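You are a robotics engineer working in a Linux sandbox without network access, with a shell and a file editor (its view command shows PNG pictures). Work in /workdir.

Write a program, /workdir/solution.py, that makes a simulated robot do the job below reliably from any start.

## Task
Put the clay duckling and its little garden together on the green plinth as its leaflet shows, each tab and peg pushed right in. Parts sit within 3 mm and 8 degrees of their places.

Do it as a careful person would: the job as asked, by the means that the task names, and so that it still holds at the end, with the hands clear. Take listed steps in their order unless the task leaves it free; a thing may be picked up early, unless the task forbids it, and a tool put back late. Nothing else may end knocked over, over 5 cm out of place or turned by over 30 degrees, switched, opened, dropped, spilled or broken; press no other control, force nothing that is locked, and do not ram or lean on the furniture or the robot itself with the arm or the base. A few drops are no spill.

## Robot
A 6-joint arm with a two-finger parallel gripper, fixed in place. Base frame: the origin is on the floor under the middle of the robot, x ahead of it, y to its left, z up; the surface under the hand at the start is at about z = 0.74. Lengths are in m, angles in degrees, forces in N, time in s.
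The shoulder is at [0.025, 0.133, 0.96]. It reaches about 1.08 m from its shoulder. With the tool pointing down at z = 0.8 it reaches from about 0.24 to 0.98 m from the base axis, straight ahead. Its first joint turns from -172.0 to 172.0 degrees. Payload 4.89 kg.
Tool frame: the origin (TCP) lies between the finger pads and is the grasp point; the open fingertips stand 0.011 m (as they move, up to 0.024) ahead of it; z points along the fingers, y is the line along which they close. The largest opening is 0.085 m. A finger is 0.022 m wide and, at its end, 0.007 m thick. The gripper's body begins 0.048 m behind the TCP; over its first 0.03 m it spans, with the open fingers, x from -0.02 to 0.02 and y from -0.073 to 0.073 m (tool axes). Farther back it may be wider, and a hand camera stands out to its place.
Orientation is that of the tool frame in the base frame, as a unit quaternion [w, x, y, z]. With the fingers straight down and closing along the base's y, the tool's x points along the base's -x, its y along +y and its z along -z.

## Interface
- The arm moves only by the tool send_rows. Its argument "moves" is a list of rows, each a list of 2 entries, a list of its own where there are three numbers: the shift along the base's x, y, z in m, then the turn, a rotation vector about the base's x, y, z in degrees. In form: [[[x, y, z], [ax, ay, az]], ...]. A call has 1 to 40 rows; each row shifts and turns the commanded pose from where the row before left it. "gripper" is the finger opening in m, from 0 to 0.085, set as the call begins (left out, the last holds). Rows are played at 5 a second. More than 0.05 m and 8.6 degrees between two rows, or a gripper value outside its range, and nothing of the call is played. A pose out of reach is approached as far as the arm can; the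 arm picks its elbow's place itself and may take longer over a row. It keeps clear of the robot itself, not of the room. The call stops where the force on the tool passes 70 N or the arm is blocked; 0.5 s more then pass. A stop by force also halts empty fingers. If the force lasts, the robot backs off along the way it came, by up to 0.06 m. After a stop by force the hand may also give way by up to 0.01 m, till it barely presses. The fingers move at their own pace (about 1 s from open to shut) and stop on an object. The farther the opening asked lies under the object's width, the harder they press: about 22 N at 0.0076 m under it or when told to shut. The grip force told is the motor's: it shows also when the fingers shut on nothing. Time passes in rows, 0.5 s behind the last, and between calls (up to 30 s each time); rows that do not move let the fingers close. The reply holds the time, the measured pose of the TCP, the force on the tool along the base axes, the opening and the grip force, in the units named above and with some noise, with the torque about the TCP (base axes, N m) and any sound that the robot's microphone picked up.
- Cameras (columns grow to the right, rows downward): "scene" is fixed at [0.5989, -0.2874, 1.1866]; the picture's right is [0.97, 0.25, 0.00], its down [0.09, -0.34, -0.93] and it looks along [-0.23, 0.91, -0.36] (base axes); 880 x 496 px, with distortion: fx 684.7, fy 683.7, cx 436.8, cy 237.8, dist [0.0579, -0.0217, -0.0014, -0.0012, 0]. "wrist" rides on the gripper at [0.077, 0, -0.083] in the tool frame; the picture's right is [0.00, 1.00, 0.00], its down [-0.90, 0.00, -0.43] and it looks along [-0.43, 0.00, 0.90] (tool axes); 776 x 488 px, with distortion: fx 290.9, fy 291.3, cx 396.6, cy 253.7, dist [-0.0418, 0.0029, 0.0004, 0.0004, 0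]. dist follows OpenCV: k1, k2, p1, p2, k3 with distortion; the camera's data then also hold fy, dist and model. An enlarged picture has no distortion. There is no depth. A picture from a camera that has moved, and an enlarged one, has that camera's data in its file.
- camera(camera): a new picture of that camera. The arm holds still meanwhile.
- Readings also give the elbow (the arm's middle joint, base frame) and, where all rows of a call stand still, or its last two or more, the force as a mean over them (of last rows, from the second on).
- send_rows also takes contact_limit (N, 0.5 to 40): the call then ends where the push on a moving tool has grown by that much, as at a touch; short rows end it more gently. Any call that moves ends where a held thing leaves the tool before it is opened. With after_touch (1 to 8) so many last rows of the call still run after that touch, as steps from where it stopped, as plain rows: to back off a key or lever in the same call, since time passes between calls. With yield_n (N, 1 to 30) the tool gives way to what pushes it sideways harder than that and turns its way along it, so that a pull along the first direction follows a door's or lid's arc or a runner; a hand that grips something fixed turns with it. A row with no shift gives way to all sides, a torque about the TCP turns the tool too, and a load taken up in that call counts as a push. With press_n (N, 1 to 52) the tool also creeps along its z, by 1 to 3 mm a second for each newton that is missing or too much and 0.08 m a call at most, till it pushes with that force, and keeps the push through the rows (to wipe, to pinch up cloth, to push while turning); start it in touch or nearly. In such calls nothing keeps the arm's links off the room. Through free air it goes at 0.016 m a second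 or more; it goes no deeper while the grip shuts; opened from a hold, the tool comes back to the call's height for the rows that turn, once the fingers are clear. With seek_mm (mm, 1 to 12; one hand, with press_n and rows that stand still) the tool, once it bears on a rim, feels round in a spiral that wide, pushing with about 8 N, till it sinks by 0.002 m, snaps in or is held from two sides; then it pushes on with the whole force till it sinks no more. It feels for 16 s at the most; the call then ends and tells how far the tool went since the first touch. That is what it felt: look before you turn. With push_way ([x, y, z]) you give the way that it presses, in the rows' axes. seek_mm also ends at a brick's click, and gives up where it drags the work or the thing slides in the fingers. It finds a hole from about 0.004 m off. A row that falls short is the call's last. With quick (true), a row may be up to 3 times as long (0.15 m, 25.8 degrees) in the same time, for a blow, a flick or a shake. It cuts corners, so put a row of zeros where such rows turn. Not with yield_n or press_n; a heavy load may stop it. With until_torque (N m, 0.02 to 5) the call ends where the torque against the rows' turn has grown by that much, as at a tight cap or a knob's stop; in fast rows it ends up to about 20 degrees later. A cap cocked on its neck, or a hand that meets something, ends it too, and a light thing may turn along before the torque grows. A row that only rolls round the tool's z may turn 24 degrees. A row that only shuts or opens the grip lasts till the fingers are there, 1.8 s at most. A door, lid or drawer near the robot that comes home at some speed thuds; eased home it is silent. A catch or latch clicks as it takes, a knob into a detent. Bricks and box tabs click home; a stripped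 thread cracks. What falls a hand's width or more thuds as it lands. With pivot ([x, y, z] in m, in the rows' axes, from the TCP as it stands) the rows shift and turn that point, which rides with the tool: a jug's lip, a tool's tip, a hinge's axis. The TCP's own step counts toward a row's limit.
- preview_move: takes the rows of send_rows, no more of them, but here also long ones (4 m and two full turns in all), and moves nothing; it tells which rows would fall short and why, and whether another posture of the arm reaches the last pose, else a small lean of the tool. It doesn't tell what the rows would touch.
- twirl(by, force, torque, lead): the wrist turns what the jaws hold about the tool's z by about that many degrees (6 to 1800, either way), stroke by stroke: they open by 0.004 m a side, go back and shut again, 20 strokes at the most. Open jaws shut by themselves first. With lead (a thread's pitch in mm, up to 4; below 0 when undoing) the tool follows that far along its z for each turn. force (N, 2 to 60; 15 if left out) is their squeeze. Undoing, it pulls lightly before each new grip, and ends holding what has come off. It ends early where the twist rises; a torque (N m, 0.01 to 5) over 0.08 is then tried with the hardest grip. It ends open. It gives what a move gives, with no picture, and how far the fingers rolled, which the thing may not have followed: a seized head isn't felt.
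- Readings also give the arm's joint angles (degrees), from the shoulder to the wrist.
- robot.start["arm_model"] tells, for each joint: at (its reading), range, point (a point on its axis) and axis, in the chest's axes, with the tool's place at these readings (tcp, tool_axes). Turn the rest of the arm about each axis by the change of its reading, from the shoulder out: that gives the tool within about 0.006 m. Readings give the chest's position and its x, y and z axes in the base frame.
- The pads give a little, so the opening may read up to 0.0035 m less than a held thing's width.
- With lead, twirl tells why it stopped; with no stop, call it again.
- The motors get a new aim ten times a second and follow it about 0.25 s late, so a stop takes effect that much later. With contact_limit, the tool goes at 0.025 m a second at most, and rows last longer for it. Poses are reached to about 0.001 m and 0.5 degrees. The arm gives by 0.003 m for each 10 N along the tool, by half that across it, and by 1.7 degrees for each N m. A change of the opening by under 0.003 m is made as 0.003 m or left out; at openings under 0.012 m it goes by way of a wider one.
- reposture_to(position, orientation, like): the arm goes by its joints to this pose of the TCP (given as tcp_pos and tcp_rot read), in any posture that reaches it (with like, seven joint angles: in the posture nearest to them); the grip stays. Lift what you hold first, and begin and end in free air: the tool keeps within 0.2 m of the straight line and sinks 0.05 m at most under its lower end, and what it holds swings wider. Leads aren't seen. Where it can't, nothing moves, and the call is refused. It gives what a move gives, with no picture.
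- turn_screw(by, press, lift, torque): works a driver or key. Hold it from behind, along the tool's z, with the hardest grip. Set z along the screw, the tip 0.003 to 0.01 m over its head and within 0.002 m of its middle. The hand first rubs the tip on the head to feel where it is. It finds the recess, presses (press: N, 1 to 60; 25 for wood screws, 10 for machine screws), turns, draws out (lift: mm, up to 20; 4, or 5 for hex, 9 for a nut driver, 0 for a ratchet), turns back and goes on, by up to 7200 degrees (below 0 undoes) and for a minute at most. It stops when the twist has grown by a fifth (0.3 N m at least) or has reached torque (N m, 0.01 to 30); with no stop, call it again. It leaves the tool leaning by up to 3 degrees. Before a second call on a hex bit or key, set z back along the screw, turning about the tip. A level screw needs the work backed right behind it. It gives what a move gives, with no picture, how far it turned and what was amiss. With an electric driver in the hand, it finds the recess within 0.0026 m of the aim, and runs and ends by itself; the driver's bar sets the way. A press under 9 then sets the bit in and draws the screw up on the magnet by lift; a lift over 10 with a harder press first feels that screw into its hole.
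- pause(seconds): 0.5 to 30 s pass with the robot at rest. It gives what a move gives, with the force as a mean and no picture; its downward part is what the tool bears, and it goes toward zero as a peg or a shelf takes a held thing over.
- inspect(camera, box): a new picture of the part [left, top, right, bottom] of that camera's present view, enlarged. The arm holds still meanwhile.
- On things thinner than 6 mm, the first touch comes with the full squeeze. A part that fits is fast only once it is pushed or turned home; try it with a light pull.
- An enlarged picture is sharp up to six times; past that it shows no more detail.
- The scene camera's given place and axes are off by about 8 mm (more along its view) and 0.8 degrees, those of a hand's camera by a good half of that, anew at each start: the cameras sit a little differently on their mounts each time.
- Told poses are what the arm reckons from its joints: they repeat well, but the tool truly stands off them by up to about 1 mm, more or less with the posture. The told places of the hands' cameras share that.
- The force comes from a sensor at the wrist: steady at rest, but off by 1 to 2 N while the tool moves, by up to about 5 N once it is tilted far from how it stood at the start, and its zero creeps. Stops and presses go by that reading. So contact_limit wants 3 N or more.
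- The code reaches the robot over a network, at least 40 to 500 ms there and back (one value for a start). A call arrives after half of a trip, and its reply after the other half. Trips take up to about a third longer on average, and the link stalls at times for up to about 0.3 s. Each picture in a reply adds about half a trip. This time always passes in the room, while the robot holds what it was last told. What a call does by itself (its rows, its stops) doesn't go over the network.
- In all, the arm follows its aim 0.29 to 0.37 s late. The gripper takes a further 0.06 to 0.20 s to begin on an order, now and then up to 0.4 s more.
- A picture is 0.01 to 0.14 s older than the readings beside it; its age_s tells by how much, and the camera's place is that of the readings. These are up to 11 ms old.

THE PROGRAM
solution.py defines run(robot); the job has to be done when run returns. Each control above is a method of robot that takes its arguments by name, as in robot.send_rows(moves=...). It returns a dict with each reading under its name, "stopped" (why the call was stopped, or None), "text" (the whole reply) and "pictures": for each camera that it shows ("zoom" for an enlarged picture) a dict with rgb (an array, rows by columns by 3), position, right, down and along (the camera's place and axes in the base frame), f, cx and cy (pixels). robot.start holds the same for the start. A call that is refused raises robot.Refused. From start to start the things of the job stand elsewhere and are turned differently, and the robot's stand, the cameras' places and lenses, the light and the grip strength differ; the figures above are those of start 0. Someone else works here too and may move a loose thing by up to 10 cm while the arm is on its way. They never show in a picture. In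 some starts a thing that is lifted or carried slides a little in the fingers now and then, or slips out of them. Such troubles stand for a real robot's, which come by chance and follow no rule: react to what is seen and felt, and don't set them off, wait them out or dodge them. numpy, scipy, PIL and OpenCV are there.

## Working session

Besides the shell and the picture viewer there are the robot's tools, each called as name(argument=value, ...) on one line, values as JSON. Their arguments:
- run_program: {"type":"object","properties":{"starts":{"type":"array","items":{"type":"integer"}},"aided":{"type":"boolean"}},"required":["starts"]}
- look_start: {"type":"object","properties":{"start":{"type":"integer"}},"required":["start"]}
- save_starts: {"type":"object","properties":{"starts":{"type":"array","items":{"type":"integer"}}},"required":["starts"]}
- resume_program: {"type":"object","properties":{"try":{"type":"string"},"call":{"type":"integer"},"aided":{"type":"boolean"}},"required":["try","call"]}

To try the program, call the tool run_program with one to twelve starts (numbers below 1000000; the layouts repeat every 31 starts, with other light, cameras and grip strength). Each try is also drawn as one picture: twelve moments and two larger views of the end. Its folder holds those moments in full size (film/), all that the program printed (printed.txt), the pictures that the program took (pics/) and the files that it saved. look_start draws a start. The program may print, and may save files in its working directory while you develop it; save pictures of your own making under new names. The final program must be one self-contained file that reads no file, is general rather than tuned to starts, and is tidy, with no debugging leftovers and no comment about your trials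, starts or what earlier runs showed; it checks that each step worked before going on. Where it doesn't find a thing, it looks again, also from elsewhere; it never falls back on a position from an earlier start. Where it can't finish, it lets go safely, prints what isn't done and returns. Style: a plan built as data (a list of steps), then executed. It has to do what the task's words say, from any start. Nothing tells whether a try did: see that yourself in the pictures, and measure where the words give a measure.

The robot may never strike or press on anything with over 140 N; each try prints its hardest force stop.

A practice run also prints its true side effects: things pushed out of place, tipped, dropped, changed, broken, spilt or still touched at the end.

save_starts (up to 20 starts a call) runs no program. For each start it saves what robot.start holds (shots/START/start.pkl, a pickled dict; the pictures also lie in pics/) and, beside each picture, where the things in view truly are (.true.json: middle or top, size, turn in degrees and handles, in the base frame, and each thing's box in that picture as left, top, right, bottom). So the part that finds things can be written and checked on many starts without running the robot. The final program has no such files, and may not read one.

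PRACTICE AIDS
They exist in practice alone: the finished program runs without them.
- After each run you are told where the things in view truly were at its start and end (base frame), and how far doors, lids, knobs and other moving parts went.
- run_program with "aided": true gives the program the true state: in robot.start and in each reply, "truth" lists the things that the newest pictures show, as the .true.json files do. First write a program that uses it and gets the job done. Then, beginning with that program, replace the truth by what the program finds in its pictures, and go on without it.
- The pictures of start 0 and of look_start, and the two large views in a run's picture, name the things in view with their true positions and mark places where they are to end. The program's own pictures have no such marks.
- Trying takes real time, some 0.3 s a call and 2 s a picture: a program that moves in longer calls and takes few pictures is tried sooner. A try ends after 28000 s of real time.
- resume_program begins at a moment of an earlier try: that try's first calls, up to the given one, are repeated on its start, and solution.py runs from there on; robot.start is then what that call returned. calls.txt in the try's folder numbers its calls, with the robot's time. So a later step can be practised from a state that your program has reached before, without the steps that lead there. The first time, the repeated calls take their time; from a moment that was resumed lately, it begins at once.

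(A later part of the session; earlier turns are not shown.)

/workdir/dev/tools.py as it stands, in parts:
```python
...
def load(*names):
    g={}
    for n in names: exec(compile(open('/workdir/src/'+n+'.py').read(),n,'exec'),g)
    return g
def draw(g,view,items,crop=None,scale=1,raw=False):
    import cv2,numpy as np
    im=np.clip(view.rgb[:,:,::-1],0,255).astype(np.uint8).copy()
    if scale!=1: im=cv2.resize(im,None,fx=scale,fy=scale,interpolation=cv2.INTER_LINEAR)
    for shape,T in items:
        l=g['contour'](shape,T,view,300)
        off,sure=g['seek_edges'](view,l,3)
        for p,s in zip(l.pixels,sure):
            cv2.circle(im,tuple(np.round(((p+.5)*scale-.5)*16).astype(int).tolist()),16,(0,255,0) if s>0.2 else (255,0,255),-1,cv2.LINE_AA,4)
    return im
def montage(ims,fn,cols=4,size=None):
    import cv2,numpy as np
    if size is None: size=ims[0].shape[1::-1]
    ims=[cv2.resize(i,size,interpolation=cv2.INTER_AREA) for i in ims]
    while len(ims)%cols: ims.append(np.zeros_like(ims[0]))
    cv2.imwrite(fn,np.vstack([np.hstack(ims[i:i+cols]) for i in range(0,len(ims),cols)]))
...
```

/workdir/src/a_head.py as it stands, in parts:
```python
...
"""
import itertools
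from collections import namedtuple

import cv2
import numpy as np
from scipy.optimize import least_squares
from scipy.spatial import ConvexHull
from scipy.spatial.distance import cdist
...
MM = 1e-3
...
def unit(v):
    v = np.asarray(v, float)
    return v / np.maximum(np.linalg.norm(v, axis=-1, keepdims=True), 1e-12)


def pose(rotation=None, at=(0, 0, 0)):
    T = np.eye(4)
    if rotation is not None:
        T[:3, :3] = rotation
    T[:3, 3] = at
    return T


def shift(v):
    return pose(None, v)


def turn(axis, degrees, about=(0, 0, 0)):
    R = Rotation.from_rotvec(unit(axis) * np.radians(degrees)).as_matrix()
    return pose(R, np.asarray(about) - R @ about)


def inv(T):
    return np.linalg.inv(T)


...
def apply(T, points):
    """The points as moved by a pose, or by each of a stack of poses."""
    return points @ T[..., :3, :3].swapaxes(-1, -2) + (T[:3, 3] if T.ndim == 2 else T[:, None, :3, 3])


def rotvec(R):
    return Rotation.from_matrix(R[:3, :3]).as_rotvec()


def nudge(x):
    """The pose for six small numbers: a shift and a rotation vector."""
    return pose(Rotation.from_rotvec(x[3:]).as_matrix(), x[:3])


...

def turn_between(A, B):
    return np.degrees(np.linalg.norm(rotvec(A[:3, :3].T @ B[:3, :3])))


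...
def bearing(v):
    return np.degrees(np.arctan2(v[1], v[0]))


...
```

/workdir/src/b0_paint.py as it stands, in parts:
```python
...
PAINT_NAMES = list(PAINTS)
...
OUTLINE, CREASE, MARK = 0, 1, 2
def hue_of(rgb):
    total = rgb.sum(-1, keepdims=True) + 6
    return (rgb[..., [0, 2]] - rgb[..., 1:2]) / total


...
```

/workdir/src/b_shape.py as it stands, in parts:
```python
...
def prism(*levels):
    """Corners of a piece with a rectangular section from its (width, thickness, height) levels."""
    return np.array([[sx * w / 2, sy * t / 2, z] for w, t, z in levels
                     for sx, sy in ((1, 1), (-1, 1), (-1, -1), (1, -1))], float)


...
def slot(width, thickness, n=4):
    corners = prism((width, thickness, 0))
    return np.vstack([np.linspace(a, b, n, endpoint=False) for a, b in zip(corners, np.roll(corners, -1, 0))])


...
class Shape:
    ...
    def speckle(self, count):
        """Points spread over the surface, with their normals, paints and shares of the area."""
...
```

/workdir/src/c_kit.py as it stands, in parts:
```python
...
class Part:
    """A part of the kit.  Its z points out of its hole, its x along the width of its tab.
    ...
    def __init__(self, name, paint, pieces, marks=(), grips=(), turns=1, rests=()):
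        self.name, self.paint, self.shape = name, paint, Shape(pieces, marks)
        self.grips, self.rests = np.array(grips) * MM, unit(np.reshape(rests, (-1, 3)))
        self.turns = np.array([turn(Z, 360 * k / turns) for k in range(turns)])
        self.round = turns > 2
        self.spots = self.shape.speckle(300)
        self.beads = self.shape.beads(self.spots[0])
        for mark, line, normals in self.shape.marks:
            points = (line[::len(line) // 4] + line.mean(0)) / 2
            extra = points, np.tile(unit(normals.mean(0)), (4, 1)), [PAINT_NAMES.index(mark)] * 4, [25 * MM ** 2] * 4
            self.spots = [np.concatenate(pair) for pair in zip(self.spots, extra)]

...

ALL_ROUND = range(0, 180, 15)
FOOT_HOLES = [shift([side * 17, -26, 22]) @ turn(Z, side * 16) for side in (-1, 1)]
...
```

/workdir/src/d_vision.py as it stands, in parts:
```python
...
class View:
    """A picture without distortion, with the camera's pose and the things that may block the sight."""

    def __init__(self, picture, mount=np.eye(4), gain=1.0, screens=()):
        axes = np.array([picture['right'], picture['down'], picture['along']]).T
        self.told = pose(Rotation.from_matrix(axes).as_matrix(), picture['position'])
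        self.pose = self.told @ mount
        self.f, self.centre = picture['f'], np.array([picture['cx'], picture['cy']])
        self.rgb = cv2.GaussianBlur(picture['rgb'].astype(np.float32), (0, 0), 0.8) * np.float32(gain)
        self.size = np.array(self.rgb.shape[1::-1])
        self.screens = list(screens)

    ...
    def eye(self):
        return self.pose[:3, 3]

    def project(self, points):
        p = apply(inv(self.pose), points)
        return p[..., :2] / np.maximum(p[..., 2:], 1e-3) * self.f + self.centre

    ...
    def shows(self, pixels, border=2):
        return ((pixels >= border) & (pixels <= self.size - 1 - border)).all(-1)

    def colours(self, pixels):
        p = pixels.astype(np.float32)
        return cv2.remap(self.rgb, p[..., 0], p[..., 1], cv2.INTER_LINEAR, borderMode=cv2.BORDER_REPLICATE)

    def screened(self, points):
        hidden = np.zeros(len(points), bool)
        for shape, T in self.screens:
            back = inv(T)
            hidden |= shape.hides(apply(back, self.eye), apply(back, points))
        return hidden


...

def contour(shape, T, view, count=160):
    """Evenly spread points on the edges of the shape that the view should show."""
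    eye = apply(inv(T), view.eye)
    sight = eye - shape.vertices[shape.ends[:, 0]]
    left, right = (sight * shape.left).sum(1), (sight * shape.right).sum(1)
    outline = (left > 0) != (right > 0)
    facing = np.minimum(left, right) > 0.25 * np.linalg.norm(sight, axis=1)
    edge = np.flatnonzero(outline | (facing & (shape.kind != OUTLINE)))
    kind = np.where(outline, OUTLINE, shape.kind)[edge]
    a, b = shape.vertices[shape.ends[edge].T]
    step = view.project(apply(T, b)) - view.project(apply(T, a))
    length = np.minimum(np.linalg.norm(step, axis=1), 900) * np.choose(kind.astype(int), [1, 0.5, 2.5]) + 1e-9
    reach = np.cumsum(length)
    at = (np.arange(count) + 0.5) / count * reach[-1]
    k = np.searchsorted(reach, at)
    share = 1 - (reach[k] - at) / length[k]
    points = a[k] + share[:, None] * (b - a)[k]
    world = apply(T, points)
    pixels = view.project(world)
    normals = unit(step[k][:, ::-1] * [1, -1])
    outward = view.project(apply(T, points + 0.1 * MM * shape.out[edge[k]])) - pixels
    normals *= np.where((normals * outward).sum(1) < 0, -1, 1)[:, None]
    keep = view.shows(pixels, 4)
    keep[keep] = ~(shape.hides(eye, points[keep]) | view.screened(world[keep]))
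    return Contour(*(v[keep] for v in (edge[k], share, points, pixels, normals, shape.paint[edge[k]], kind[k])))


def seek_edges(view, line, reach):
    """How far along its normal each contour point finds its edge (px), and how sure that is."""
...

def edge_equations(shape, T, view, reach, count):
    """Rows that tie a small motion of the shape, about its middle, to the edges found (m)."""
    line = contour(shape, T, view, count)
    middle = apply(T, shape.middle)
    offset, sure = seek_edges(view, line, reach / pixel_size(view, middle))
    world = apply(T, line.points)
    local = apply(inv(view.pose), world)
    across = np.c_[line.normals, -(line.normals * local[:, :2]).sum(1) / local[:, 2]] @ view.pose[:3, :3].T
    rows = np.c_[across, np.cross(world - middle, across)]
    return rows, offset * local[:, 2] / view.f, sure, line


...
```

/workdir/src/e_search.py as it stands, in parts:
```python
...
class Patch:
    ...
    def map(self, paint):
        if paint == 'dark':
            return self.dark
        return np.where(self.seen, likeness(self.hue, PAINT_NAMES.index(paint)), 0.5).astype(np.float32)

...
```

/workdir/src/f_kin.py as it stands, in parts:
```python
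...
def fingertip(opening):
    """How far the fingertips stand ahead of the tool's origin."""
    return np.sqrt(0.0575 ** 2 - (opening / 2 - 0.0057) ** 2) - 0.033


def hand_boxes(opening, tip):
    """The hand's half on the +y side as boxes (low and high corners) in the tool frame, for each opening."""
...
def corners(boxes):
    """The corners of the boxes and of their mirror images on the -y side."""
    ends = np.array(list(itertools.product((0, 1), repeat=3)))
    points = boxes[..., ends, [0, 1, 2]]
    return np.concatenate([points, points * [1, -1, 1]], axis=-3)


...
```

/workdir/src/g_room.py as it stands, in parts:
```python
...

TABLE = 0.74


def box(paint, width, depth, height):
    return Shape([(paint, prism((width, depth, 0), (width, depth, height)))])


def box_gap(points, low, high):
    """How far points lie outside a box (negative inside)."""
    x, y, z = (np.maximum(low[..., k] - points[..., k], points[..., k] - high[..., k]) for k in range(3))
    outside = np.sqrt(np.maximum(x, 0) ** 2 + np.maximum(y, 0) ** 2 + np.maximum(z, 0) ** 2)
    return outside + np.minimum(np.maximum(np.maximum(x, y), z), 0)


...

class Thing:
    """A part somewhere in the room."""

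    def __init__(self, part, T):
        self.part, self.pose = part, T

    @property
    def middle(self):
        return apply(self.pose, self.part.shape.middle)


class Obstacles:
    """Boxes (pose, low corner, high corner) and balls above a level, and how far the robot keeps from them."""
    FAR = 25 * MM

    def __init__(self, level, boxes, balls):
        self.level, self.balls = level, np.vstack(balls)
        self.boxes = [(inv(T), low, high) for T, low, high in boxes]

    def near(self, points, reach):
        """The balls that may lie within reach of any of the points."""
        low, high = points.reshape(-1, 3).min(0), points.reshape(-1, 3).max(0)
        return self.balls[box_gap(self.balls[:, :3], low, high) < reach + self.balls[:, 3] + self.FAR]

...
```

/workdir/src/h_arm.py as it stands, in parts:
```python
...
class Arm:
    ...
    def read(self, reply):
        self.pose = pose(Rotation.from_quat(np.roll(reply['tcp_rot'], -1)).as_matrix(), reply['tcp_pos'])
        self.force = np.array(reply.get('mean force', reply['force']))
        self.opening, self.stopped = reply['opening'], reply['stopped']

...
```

View /tmp/a.png

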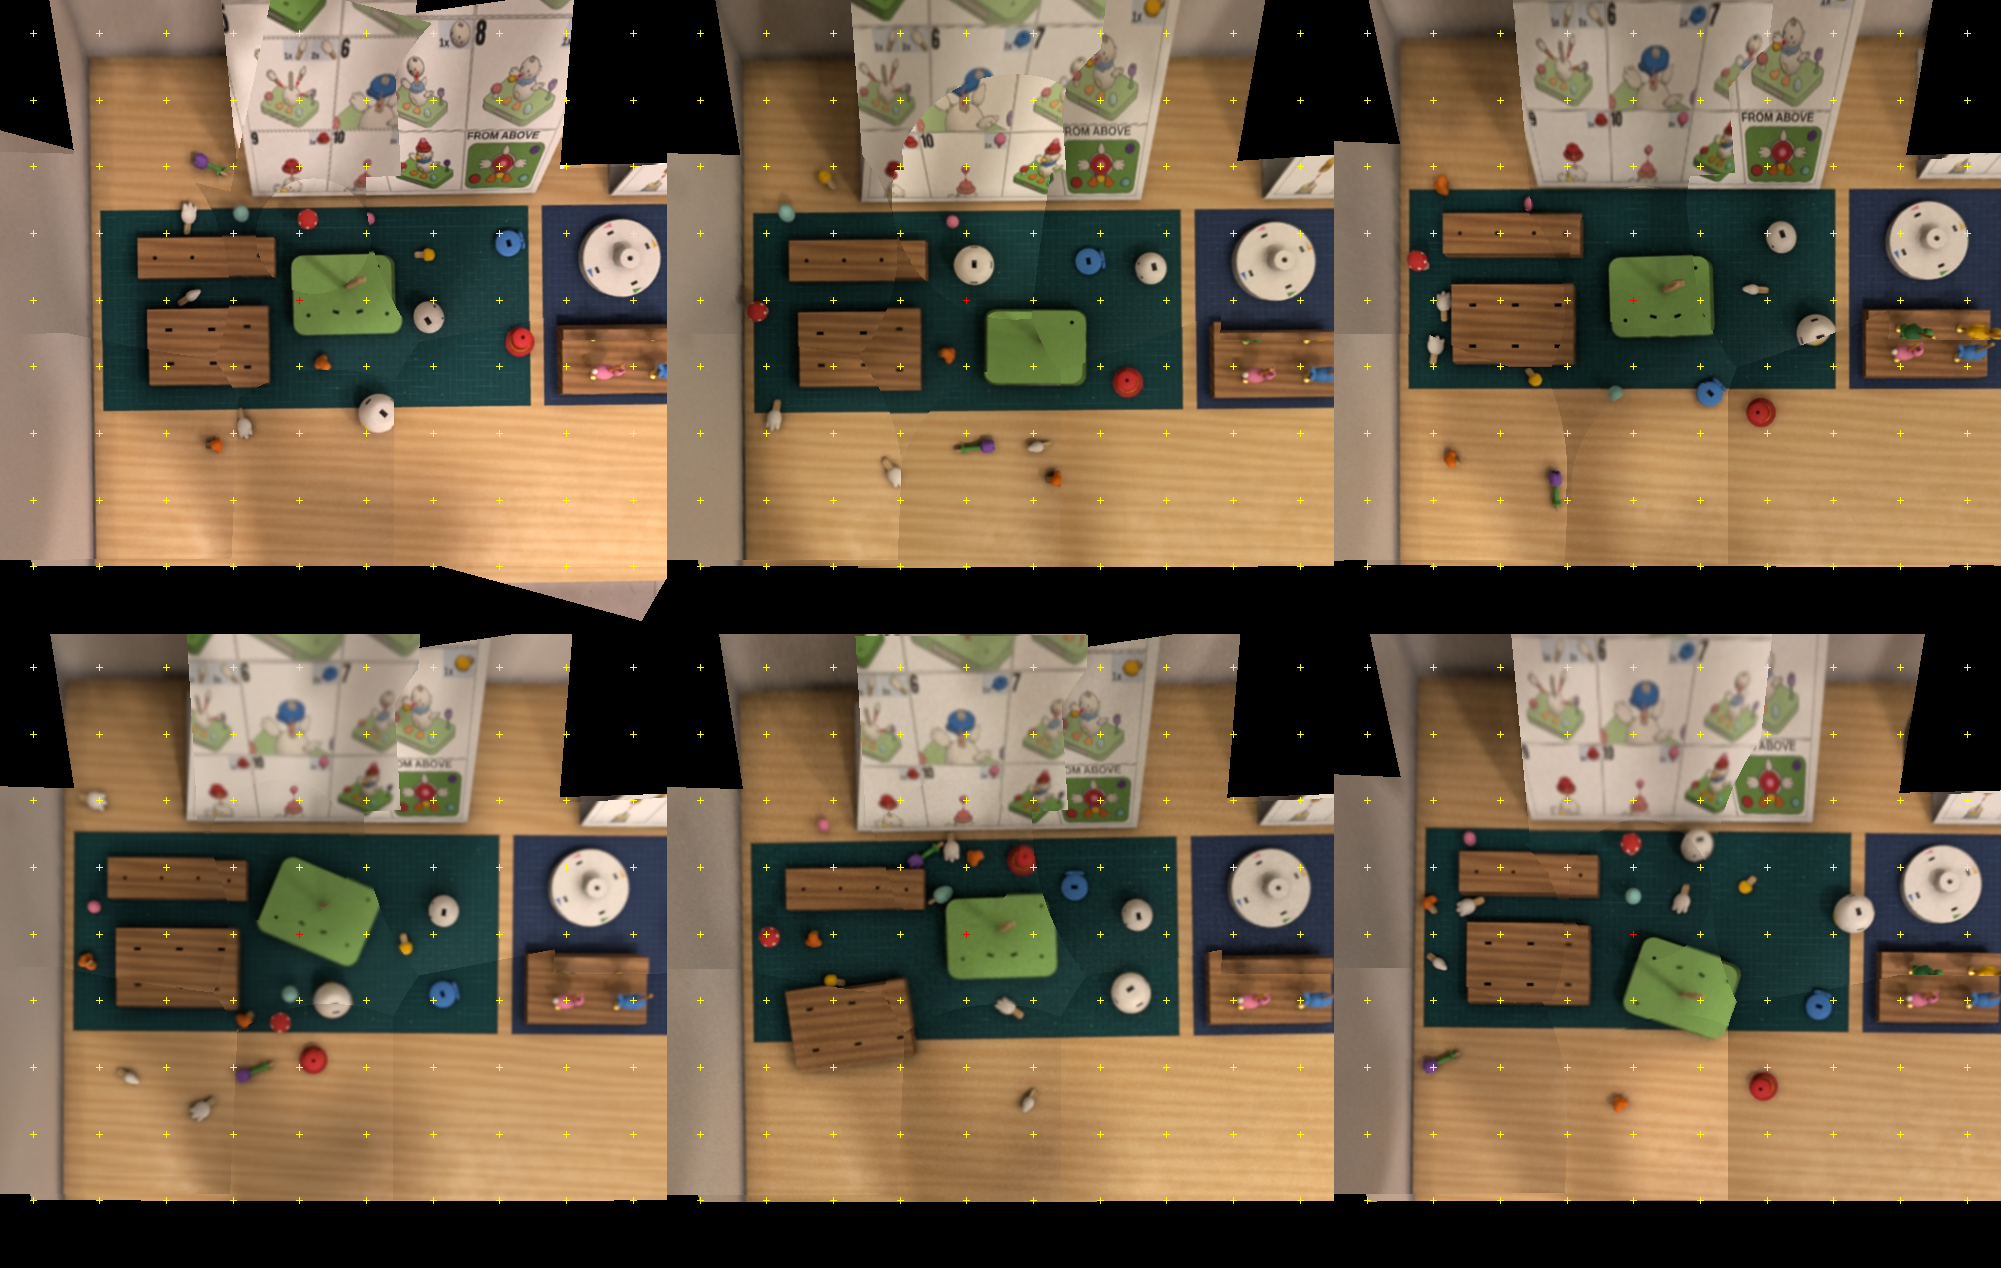

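View /tmp/b.png

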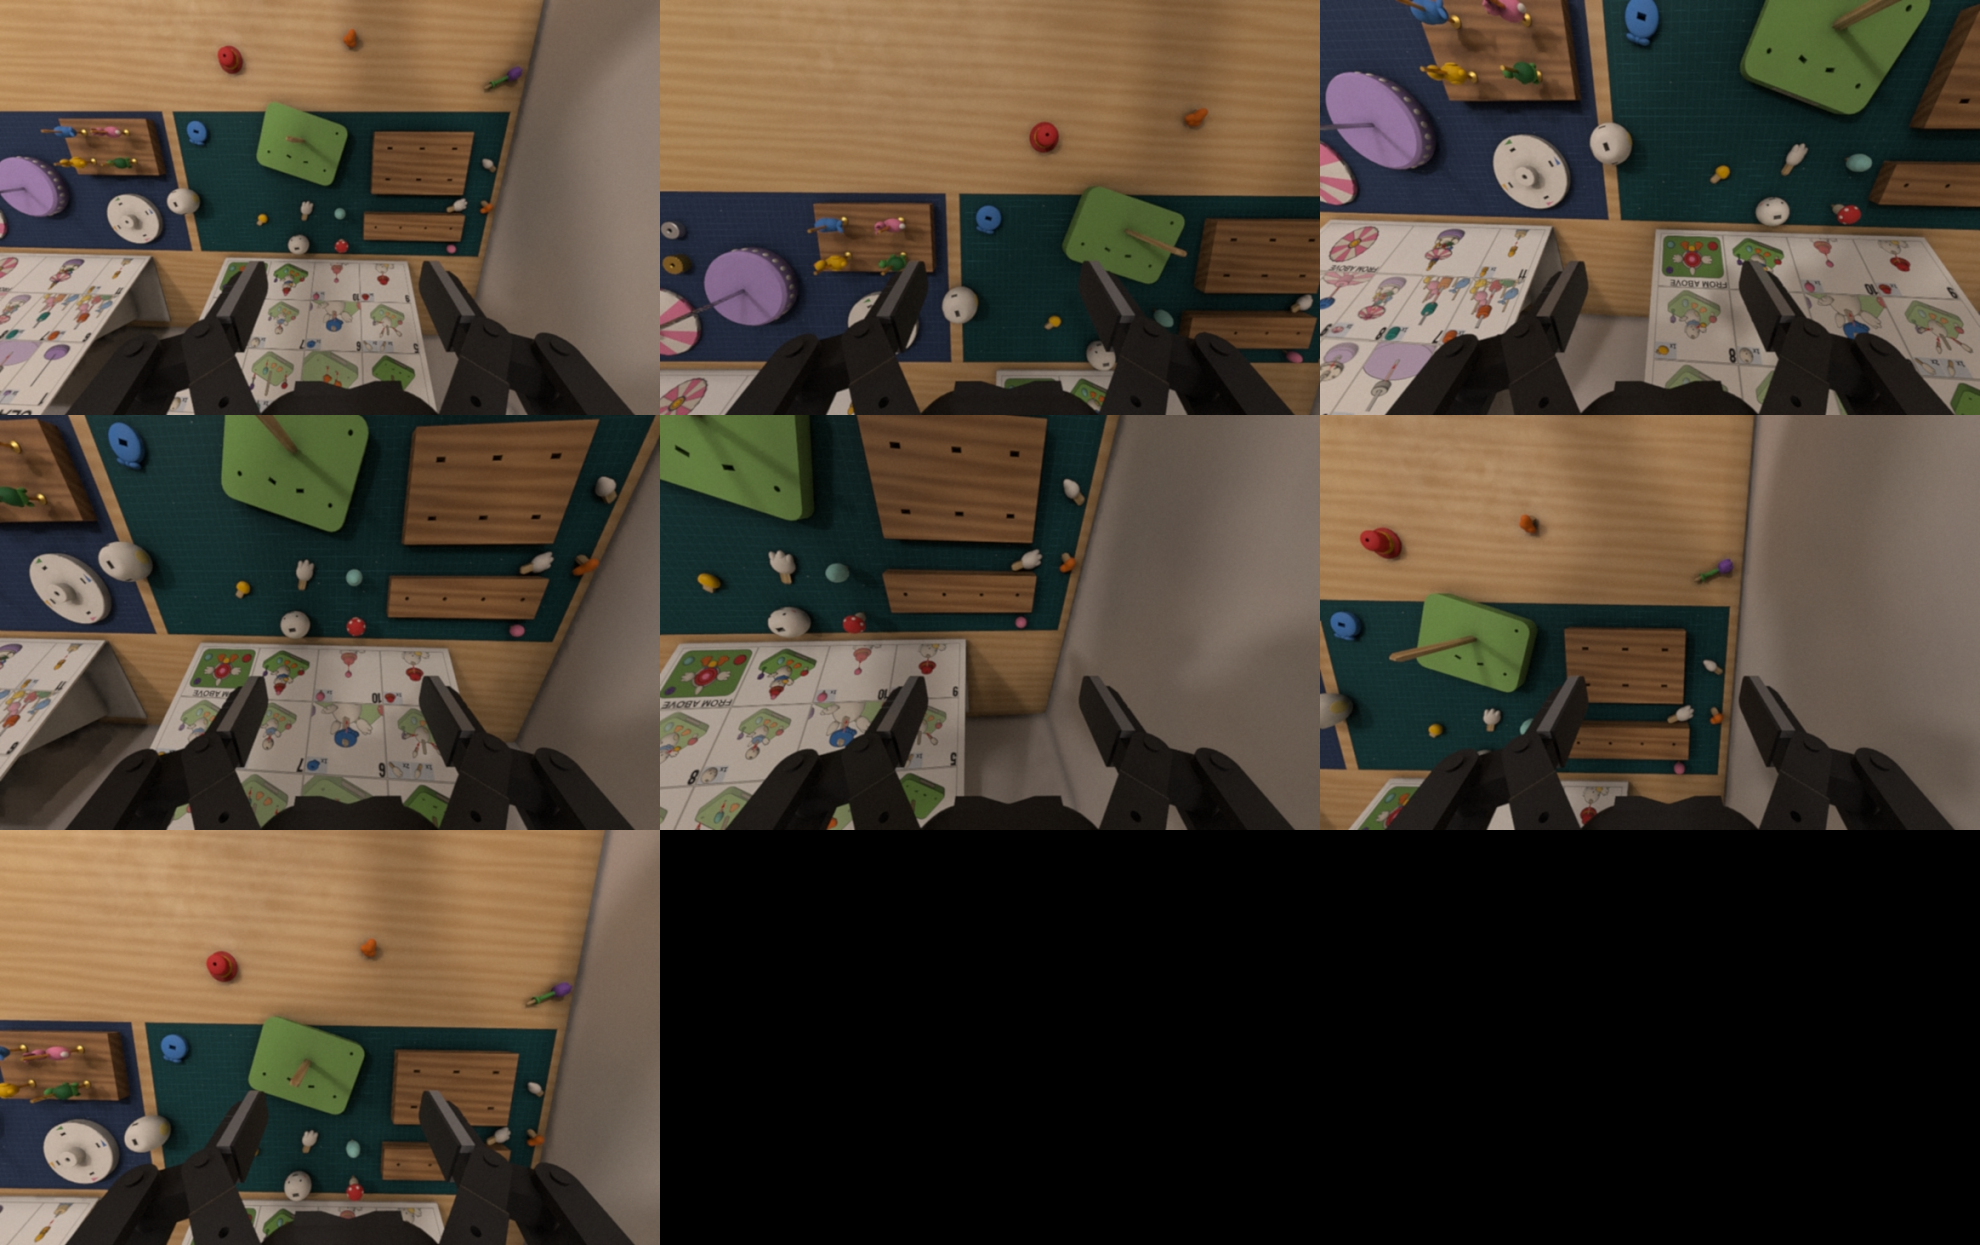

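```bash
cd /workdir && python3 - <<'E'
p='/workdir/src/d_vision.py'; s=open(p).read()
a=s.index('def edge_equations')
s=s[:a]+'''def edge_equations(thing, view, reach, count):
    """The thing's contour in the view: its points, the ways across it, the gaps to the edges (m), how sure they are."""
    line = contour(thing, view, count)
    world = apply(thing.pose, line.points)
    local = apply(inv(view.pose), world)
    pixel = local[:, 2] / view.f
    offset, sure = seek_edges(view, line, reach / np.median(pixel) if len(pixel) else 0)
    across = np.c_[line.normals, -(line.normals * local[:, :2]).sum(1) / local[:, 2]] @ view.pose[:3, :3].T
    return world, across, offset * pixel, sure, pixel, np.where(line.kind == CREASE, 0.3, 1)


FREE, UPRIGHT, STILL = (20, 40, 40), (40, 0.1, 20), (0.05, 0.02, 0.02)


def fit(things, leeways, views, reaches, mount=None):
    """Moves the things onto the edges in the views, which are sought within the reaches (mm) in turn.

    A leeway (mm, degrees of tilt, degrees about z) says how far a pose may be off.  Each view may shift by its
    slack; given a leeway for the mount, their common error is corrected too.  A thing's score is the share of
    its edges found; doubt is the covariance of its pose.
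    """
    views = [copy.copy(view) for view in views] if mount is None else views
    spreads = [[mm * MM] * 3 + list(np.radians([tilt, tilt, spin])) for mm, tilt, spin in [*leeways, mount or STILL]]
    trust = np.r_[np.ravel(spreads), np.repeat([view.slack for view in views], 3)] ** -2.0
    common, total = 6 * len(things), np.zeros(len(trust))
    for reach in np.array(reaches) * MM:
        found = []
        for (i, thing), (j, view) in itertools.product(enumerate(things), enumerate(views)):
            count = int(110 + 4000 * thing.part.shape.radius)
            world, across, gaps, sure, pixel, due = edge_equations(thing, view, reach, count)
            rows, axes = np.zeros((len(gaps), len(trust))), view.pose[:3, :3]
            rows[:, 6 * i:6 * i + 6] = np.c_[across, np.cross(world - thing.middle, across) @ thing.pose[:3, :3]]
            rows[:, common:common + 6] = -np.c_[across @ axes, np.cross(world - view.eye, across) @ axes]
            rows[:, common + 6 + 3 * j:][:, :3] = -across
            found.append((rows, gaps, sure, pixel, due, np.full(len(gaps), i), np.full(len(gaps), 25 / count)))
        rows, gaps, sure, pixel, due, owner, share = map(np.concatenate, zip(*found))
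        x = np.zeros(len(trust))
        for part in (0.8, 0.5, 0.35):
            spread = np.hypot(part * reach, 0.3 * pixel)
            weight = share * sure / (1 + ((gaps - rows @ x) / spread) ** 2) ** 2 / spread ** 2
            normal = (rows.T * weight) @ rows + np.diag(trust)
            x = np.linalg.solve(normal, (rows.T * weight) @ gaps - trust * total)
        total += x
        for thing, step in zip(things, x[:common].reshape(-1, 6)):
            middle = thing.part.shape.middle
            thing.pose = shift(step[:3]) @ thing.pose @ shift(middle) @ nudge(step * [0, 0, 0, 1, 1, 1]) @ shift(-middle)
        for view, step in zip(views, x[common + 6:].reshape(-1, 3)):
            view.mount = view.mount @ nudge(x[common:common + 6])
            view.pose = shift(step) @ view.pose @ nudge(x[common:common + 6])
    hits = due * np.minimum(sure / 0.3, 1) / (1 + ((gaps - rows @ x) / spread) ** 2)
    for i, thing in enumerate(things):
        thing.score = hits[owner == i].sum() / (due[owner == i].sum() + 5)
        thing.doubt = np.linalg.inv(normal)[6 * i:6 * i + 6, 6 * i:6 * i + 6]
'''
s=s.replace('''def __init__(self, picture, mount=np.eye(4), gain=1.0, screens=()):''','''def __init__(self, picture, mount=np.eye(4), gain=1.0, slack=0.3 * MM, screens=()):''')
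s=s.replace('''        self.told = pose(Rotation.from_matrix(axes).as_matrix(), picture['position'])
        self.pose = self.told @ mount
''','''        self.told = pose(Rotation.from_matrix(axes).as_matrix(), picture['position'])
        self.mount, self.pose, self.slack = mount, self.told @ mount, slack
''')
s=s.replace('''    def screened(self, points):
        hidden = np.zeros(len(points), bool)
        for shape, T in self.screens:
            back = inv(T)
            hidden |= shape.hides(apply(back, self.eye), apply(back, points))
        return hidden
''','''    def screened(self, points, but=None):
        hidden = np.zeros(len(points), bool)
        for thing in self.screens:
            if thing is not but:
                hidden |= thing.hides(self.eye, points)
        return hidden
''')
s=s.replace('''def contour(shape, T, view, count=160):
    """Evenly spread points on the edges of the shape that the view should show."""
''','''def contour(thing, view, count):
    """Evenly spread points on the edges of the thing that the view should show."""
    shape, T = thing.part.shape, thing.pose
''').replace('view.screened(world[keep])','view.screened(world[keep], thing)')
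s=s.replace('''    keep = view.shows(pixels, 4)
''','''    keep = view.shows(pixels, 4) & ((world - view.eye) @ view.pose[:3, 2] > 0.02)
''')
open(p,'w').write(s)

p='/workdir/src/g_room.py'; s=open(p).read()
a=s.index('class Thing'); b=s.index('class Obstacles'); s=s[:a]+s[b:]
a=s.index('def box('); b=s.index('def box_gap'); s=s[:a]+s[b:]
s=s.replace('TABLE = 0.74\n\n\n','')
open(p,'w').write(s)

p='/workdir/src/c_kit.py'; s=open(p).read()
a=s.index('        self.spots = self.shape.speckle'); b=s.index('    def turn_between')
s=s[:a]+'''
    @cached_property
    def beads(self):
        return self.shape.beads(self.shape.speckle(300)[0])

    @cached_property
    def spots(self):
        """Points on its surface and on its marks, with their normals, paints and areas."""
        spots = self.shape.speckle(300)
        for paint, line, normals in self.shape.marks:
            points = (line[::len(line) // 4] + line.mean(0)) / 2
            more = points, np.tile(unit(normals.mean(0)), (4, 1)), [PAINT_NAMES.index(paint)] * 4, [25 * MM ** 2] * 4
            spots = [np.concatenate(pair) for pair in zip(spots, more)]
        return spots

'''+s[b:]
s=s.replace('''ALL_ROUND = ''','''class Thing:
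    """A part somewhere in the room, with how well it matched the pictures and whether it was seen from near."""

    def __init__(self, part, T):
        self.part, self.pose, self.score, self.doubt, self.near = part, T, 0, None, False

    @property
    def middle(self):
        return apply(self.pose, self.part.shape.middle)

    def hides(self, eye, points):
        rays = points - eye
        share = np.clip(rays @ (self.middle - eye) / (rays * rays).sum(1), 0, 1)
        hidden = np.linalg.norm(eye + share[:, None] * rays - self.middle, axis=1) < self.part.shape.radius
        if hidden.any():
            back = inv(self.pose)
            hidden[hidden] = self.part.shape.hides(apply(back, eye), apply(back, points[hidden]))
        return hidden


ALL_ROUND = ''')
s+='''

def board(name, paint, width, depth, height):
    top = slot(width, depth, 1) + [0, 0, height]
    return Part(name, paint, [(paint, prism((width, depth, 0), (width, depth, height)))], [(paint, top, Z)], turns=2)


TABLE = 0.74
MAT = Part('mat', 'mat', [('mat', prism((640, 300, -0.2), (640, 300, 0)))])
BLOCKS = [board('slotted block', 'block', 180, 116, 20), board('drilled block', 'block', 200, 60, 20)]
LEAFLET = Part('leaflet', 'white', [('white', prism((420, 1, 0), (420, 1, 297)))])
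'''
open(p,'w').write(s)
p='/workdir/src/a_head.py'; s=open(p).read()
s=s.replace('import itertools\nfrom collections import namedtuple\n','import copy\nimport itertools\nfrom collections import namedtuple\nfrom functools import cached_property\n').replace('from scipy.optimize import least_squares\n','')
open(p,'w').write(s)
p='/workdir/dev/tools.py'; s=open(p).read()
s=s.replace("for shape,T in items:\n        l=g['contour'](shape,T,view,300)","for th in items:\n        l=g['contour'](th,view,int(60+3000*th.part.shape.radius))")
s+='''
def loadall(upto='~'):
    return load(*[os.path.basename(f)[:-3] for f in sorted(glob.glob('/workdir/src/*.py')) if os.path.basename(f)<upto+'~'])
def truth(s):
    import json
    th={}
    for cam in('scene','wrist'):
        for t in json.load(open(f'/workdir/shots/{s}/pics/000_{cam}.true.json'))['things']: th[t['name'],tuple(t['centre'])]=t
    return list(th.values())
'''
open(p,'w').write(s)
E
cat > /tmp/m.py <<'E'
import sys,json,time; sys.path.insert(0,'/workdir/dev')
from tools import *
g=loadall('h'); globals().update(g); np.set_printoptions(precision=3,suppress=True,linewidth=200)
from scipy.optimize import least_squares
M,O=pickle.load(open(f'/workdir/runs/009_start0/out.pkl','rb')); mount=pickle.load(open('/workdir/dev/mount0.pkl','rb'))
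def hand(o): return Thing(Part('hand','dark',[('dark',c/MM) for c in corners(hand_boxes(o['opening'],fingertip(o['opening'])))]),o['T'])
V=[View(o['pic'],mount,screens=[hand(o)]) for o in O[1:]]
mat=Thing(MAT,M); fit([mat],[UPRIGHT],V,(30,20,10,5,3,2)); print(mat.score,mat.pose[:3,3],bearing(mat.pose[:3,0]))
M=mat.pose
def sizefit(mk,p,T,V,lee,reaches=(10,6,4,2,2)):
    p=np.array(p,float)
    for r in reaches:
        for k in range(len(p)):
            sc=[]
            ds=np.array([-1,-.5,0,.5,1])*r
            for d in ds:
                q=p.copy(); q[k]+=d; t=Thing(mk(q),T); fit([t],[lee],V,(r,r*.7)); sc.append((t.score,d,t.pose))
            s,d,T=max(sc,key=lambda a:a[0]); p[k]+=d
    print(p,s,(inv(M)@T)[:3,3],np.degrees(rotvec(inv(M)@T))); return Thing(mk(p),T)
a=sizefit(lambda p:Part('mat','mat',[('mat',prism((*p,-.2),(*p,0)))]),[640,300],M,V,UPRIGHT)
b=sizefit(lambda p:board('b','block',*p),[180,116,20],M@shift([-.16,-.06,0]),V,UPRIGHT)
c=sizefit(lambda p:board('b','block',*p),[200,60,20],M@shift([-.16,.075,0]),V,UPRIGHT)
sv=View(O[0]['pic']); fit([mat],[STILL],[sv],(40,30,20,10,5),mount=(10,1,1)); fit([mat,b,c],[STILL]*3,[sv],(8,5,3,2),mount=(10,1,1)); print('scene',sv.mount[:3,3],np.degrees(rotvec(sv.mount)),mat.score)
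d=sizefit(lambda p:Part('l','white',[('white',prism((p[0],1,0),(p[0],1,p[1])))]),[420,297],M@shift([.12,.175,0])@turn(X,-28),V+[sv],FREE,(16,10,6,4,2))
for v in V[:1]+[sv]:
    for nm,P in (('wood',[[x,-.3,0] for x in np.linspace(-.2,.3,30)]),('mat',[[x,-.14,0] for x in np.linspace(-.3,.0,30)]),('block',[[x,-.06,.02] for x in np.linspace(-.23,-.09,30)]),('leaf',apply(inv(M)@d.pose,np.array([[x,0,.29] for x in np.linspace(0,.2,30)]))),('wall',[[-.34,y,.05] for y in np.linspace(-.2,.1,30)])):
        c_=v.colours(v.project(apply(M,np.array(P)))[None])[0]; print(nm,np.median(c_,0),np.median(hue_of(c_),0),hue_of(c_).std(0))
montage([draw(g,v,[a,b,c,d]) for v in [V[0],V[3],V[4],sv]],'/tmp/a.png',2,(880,520))
pickle.dump((M,sv.mount),open('/workdir/dev/mat0.pkl','wb'))
E
python3 /tmp/m.py
```

```text
0.750458677159732 [0.417 0.598 0.74 ] -44.86800568167036
[641. 300.] 0.7354004610170028 [ 0.     0.    -0.001] [0.193 0.    0.012]
[180. 116.  18.] 0.6947345211263424 [-0.16  -0.055  0.001] [ 0.022  0.075 -0.027]
[204.  56.  19.] 0.7708852436309832 [-0.16   0.075  0.001] [ 0.118 -0.109 -0.008]
scene [ 0.005  0.002 -0.007] [-0.604 -0.25  -0.18 ] 0.6961228334845578
[420. 300.] 0.811053021786828 [0.118 0.166 0.006] [-29.892  -0.027   0.366]
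wood [141.212 102.923  69.89 ] [ 0.117 -0.105] [0.008 0.007]
mat [22.635 46.461 46.715] [-0.195  0.001] [0.009 0.005]
block [123.03   83.101  51.771] [ 0.154 -0.117] [0.004 0.002]
leaf [38.947 33.99  31.657] [ 0.043 -0.023] [0.027 0.032]
wall [105.439  90.465  80.543] [ 0.056 -0.037] [0.006 0.005]
wood [140.894 103.693  66.269] [ 0.116 -0.119] [0.006 0.005]
mat [19.623 40.896 40.259] [-0.205 -0.006] [0.031 0.007]
block [100.632  67.625  40.975] [ 0.153 -0.126] [0.005 0.003]
leaf [180.938 164.671 152.929] [ 0.032 -0.025] [0.002 0.002]
wall [121.309 106.759  96.332] [ 0.044 -0.032] [0.005 0.004]
```

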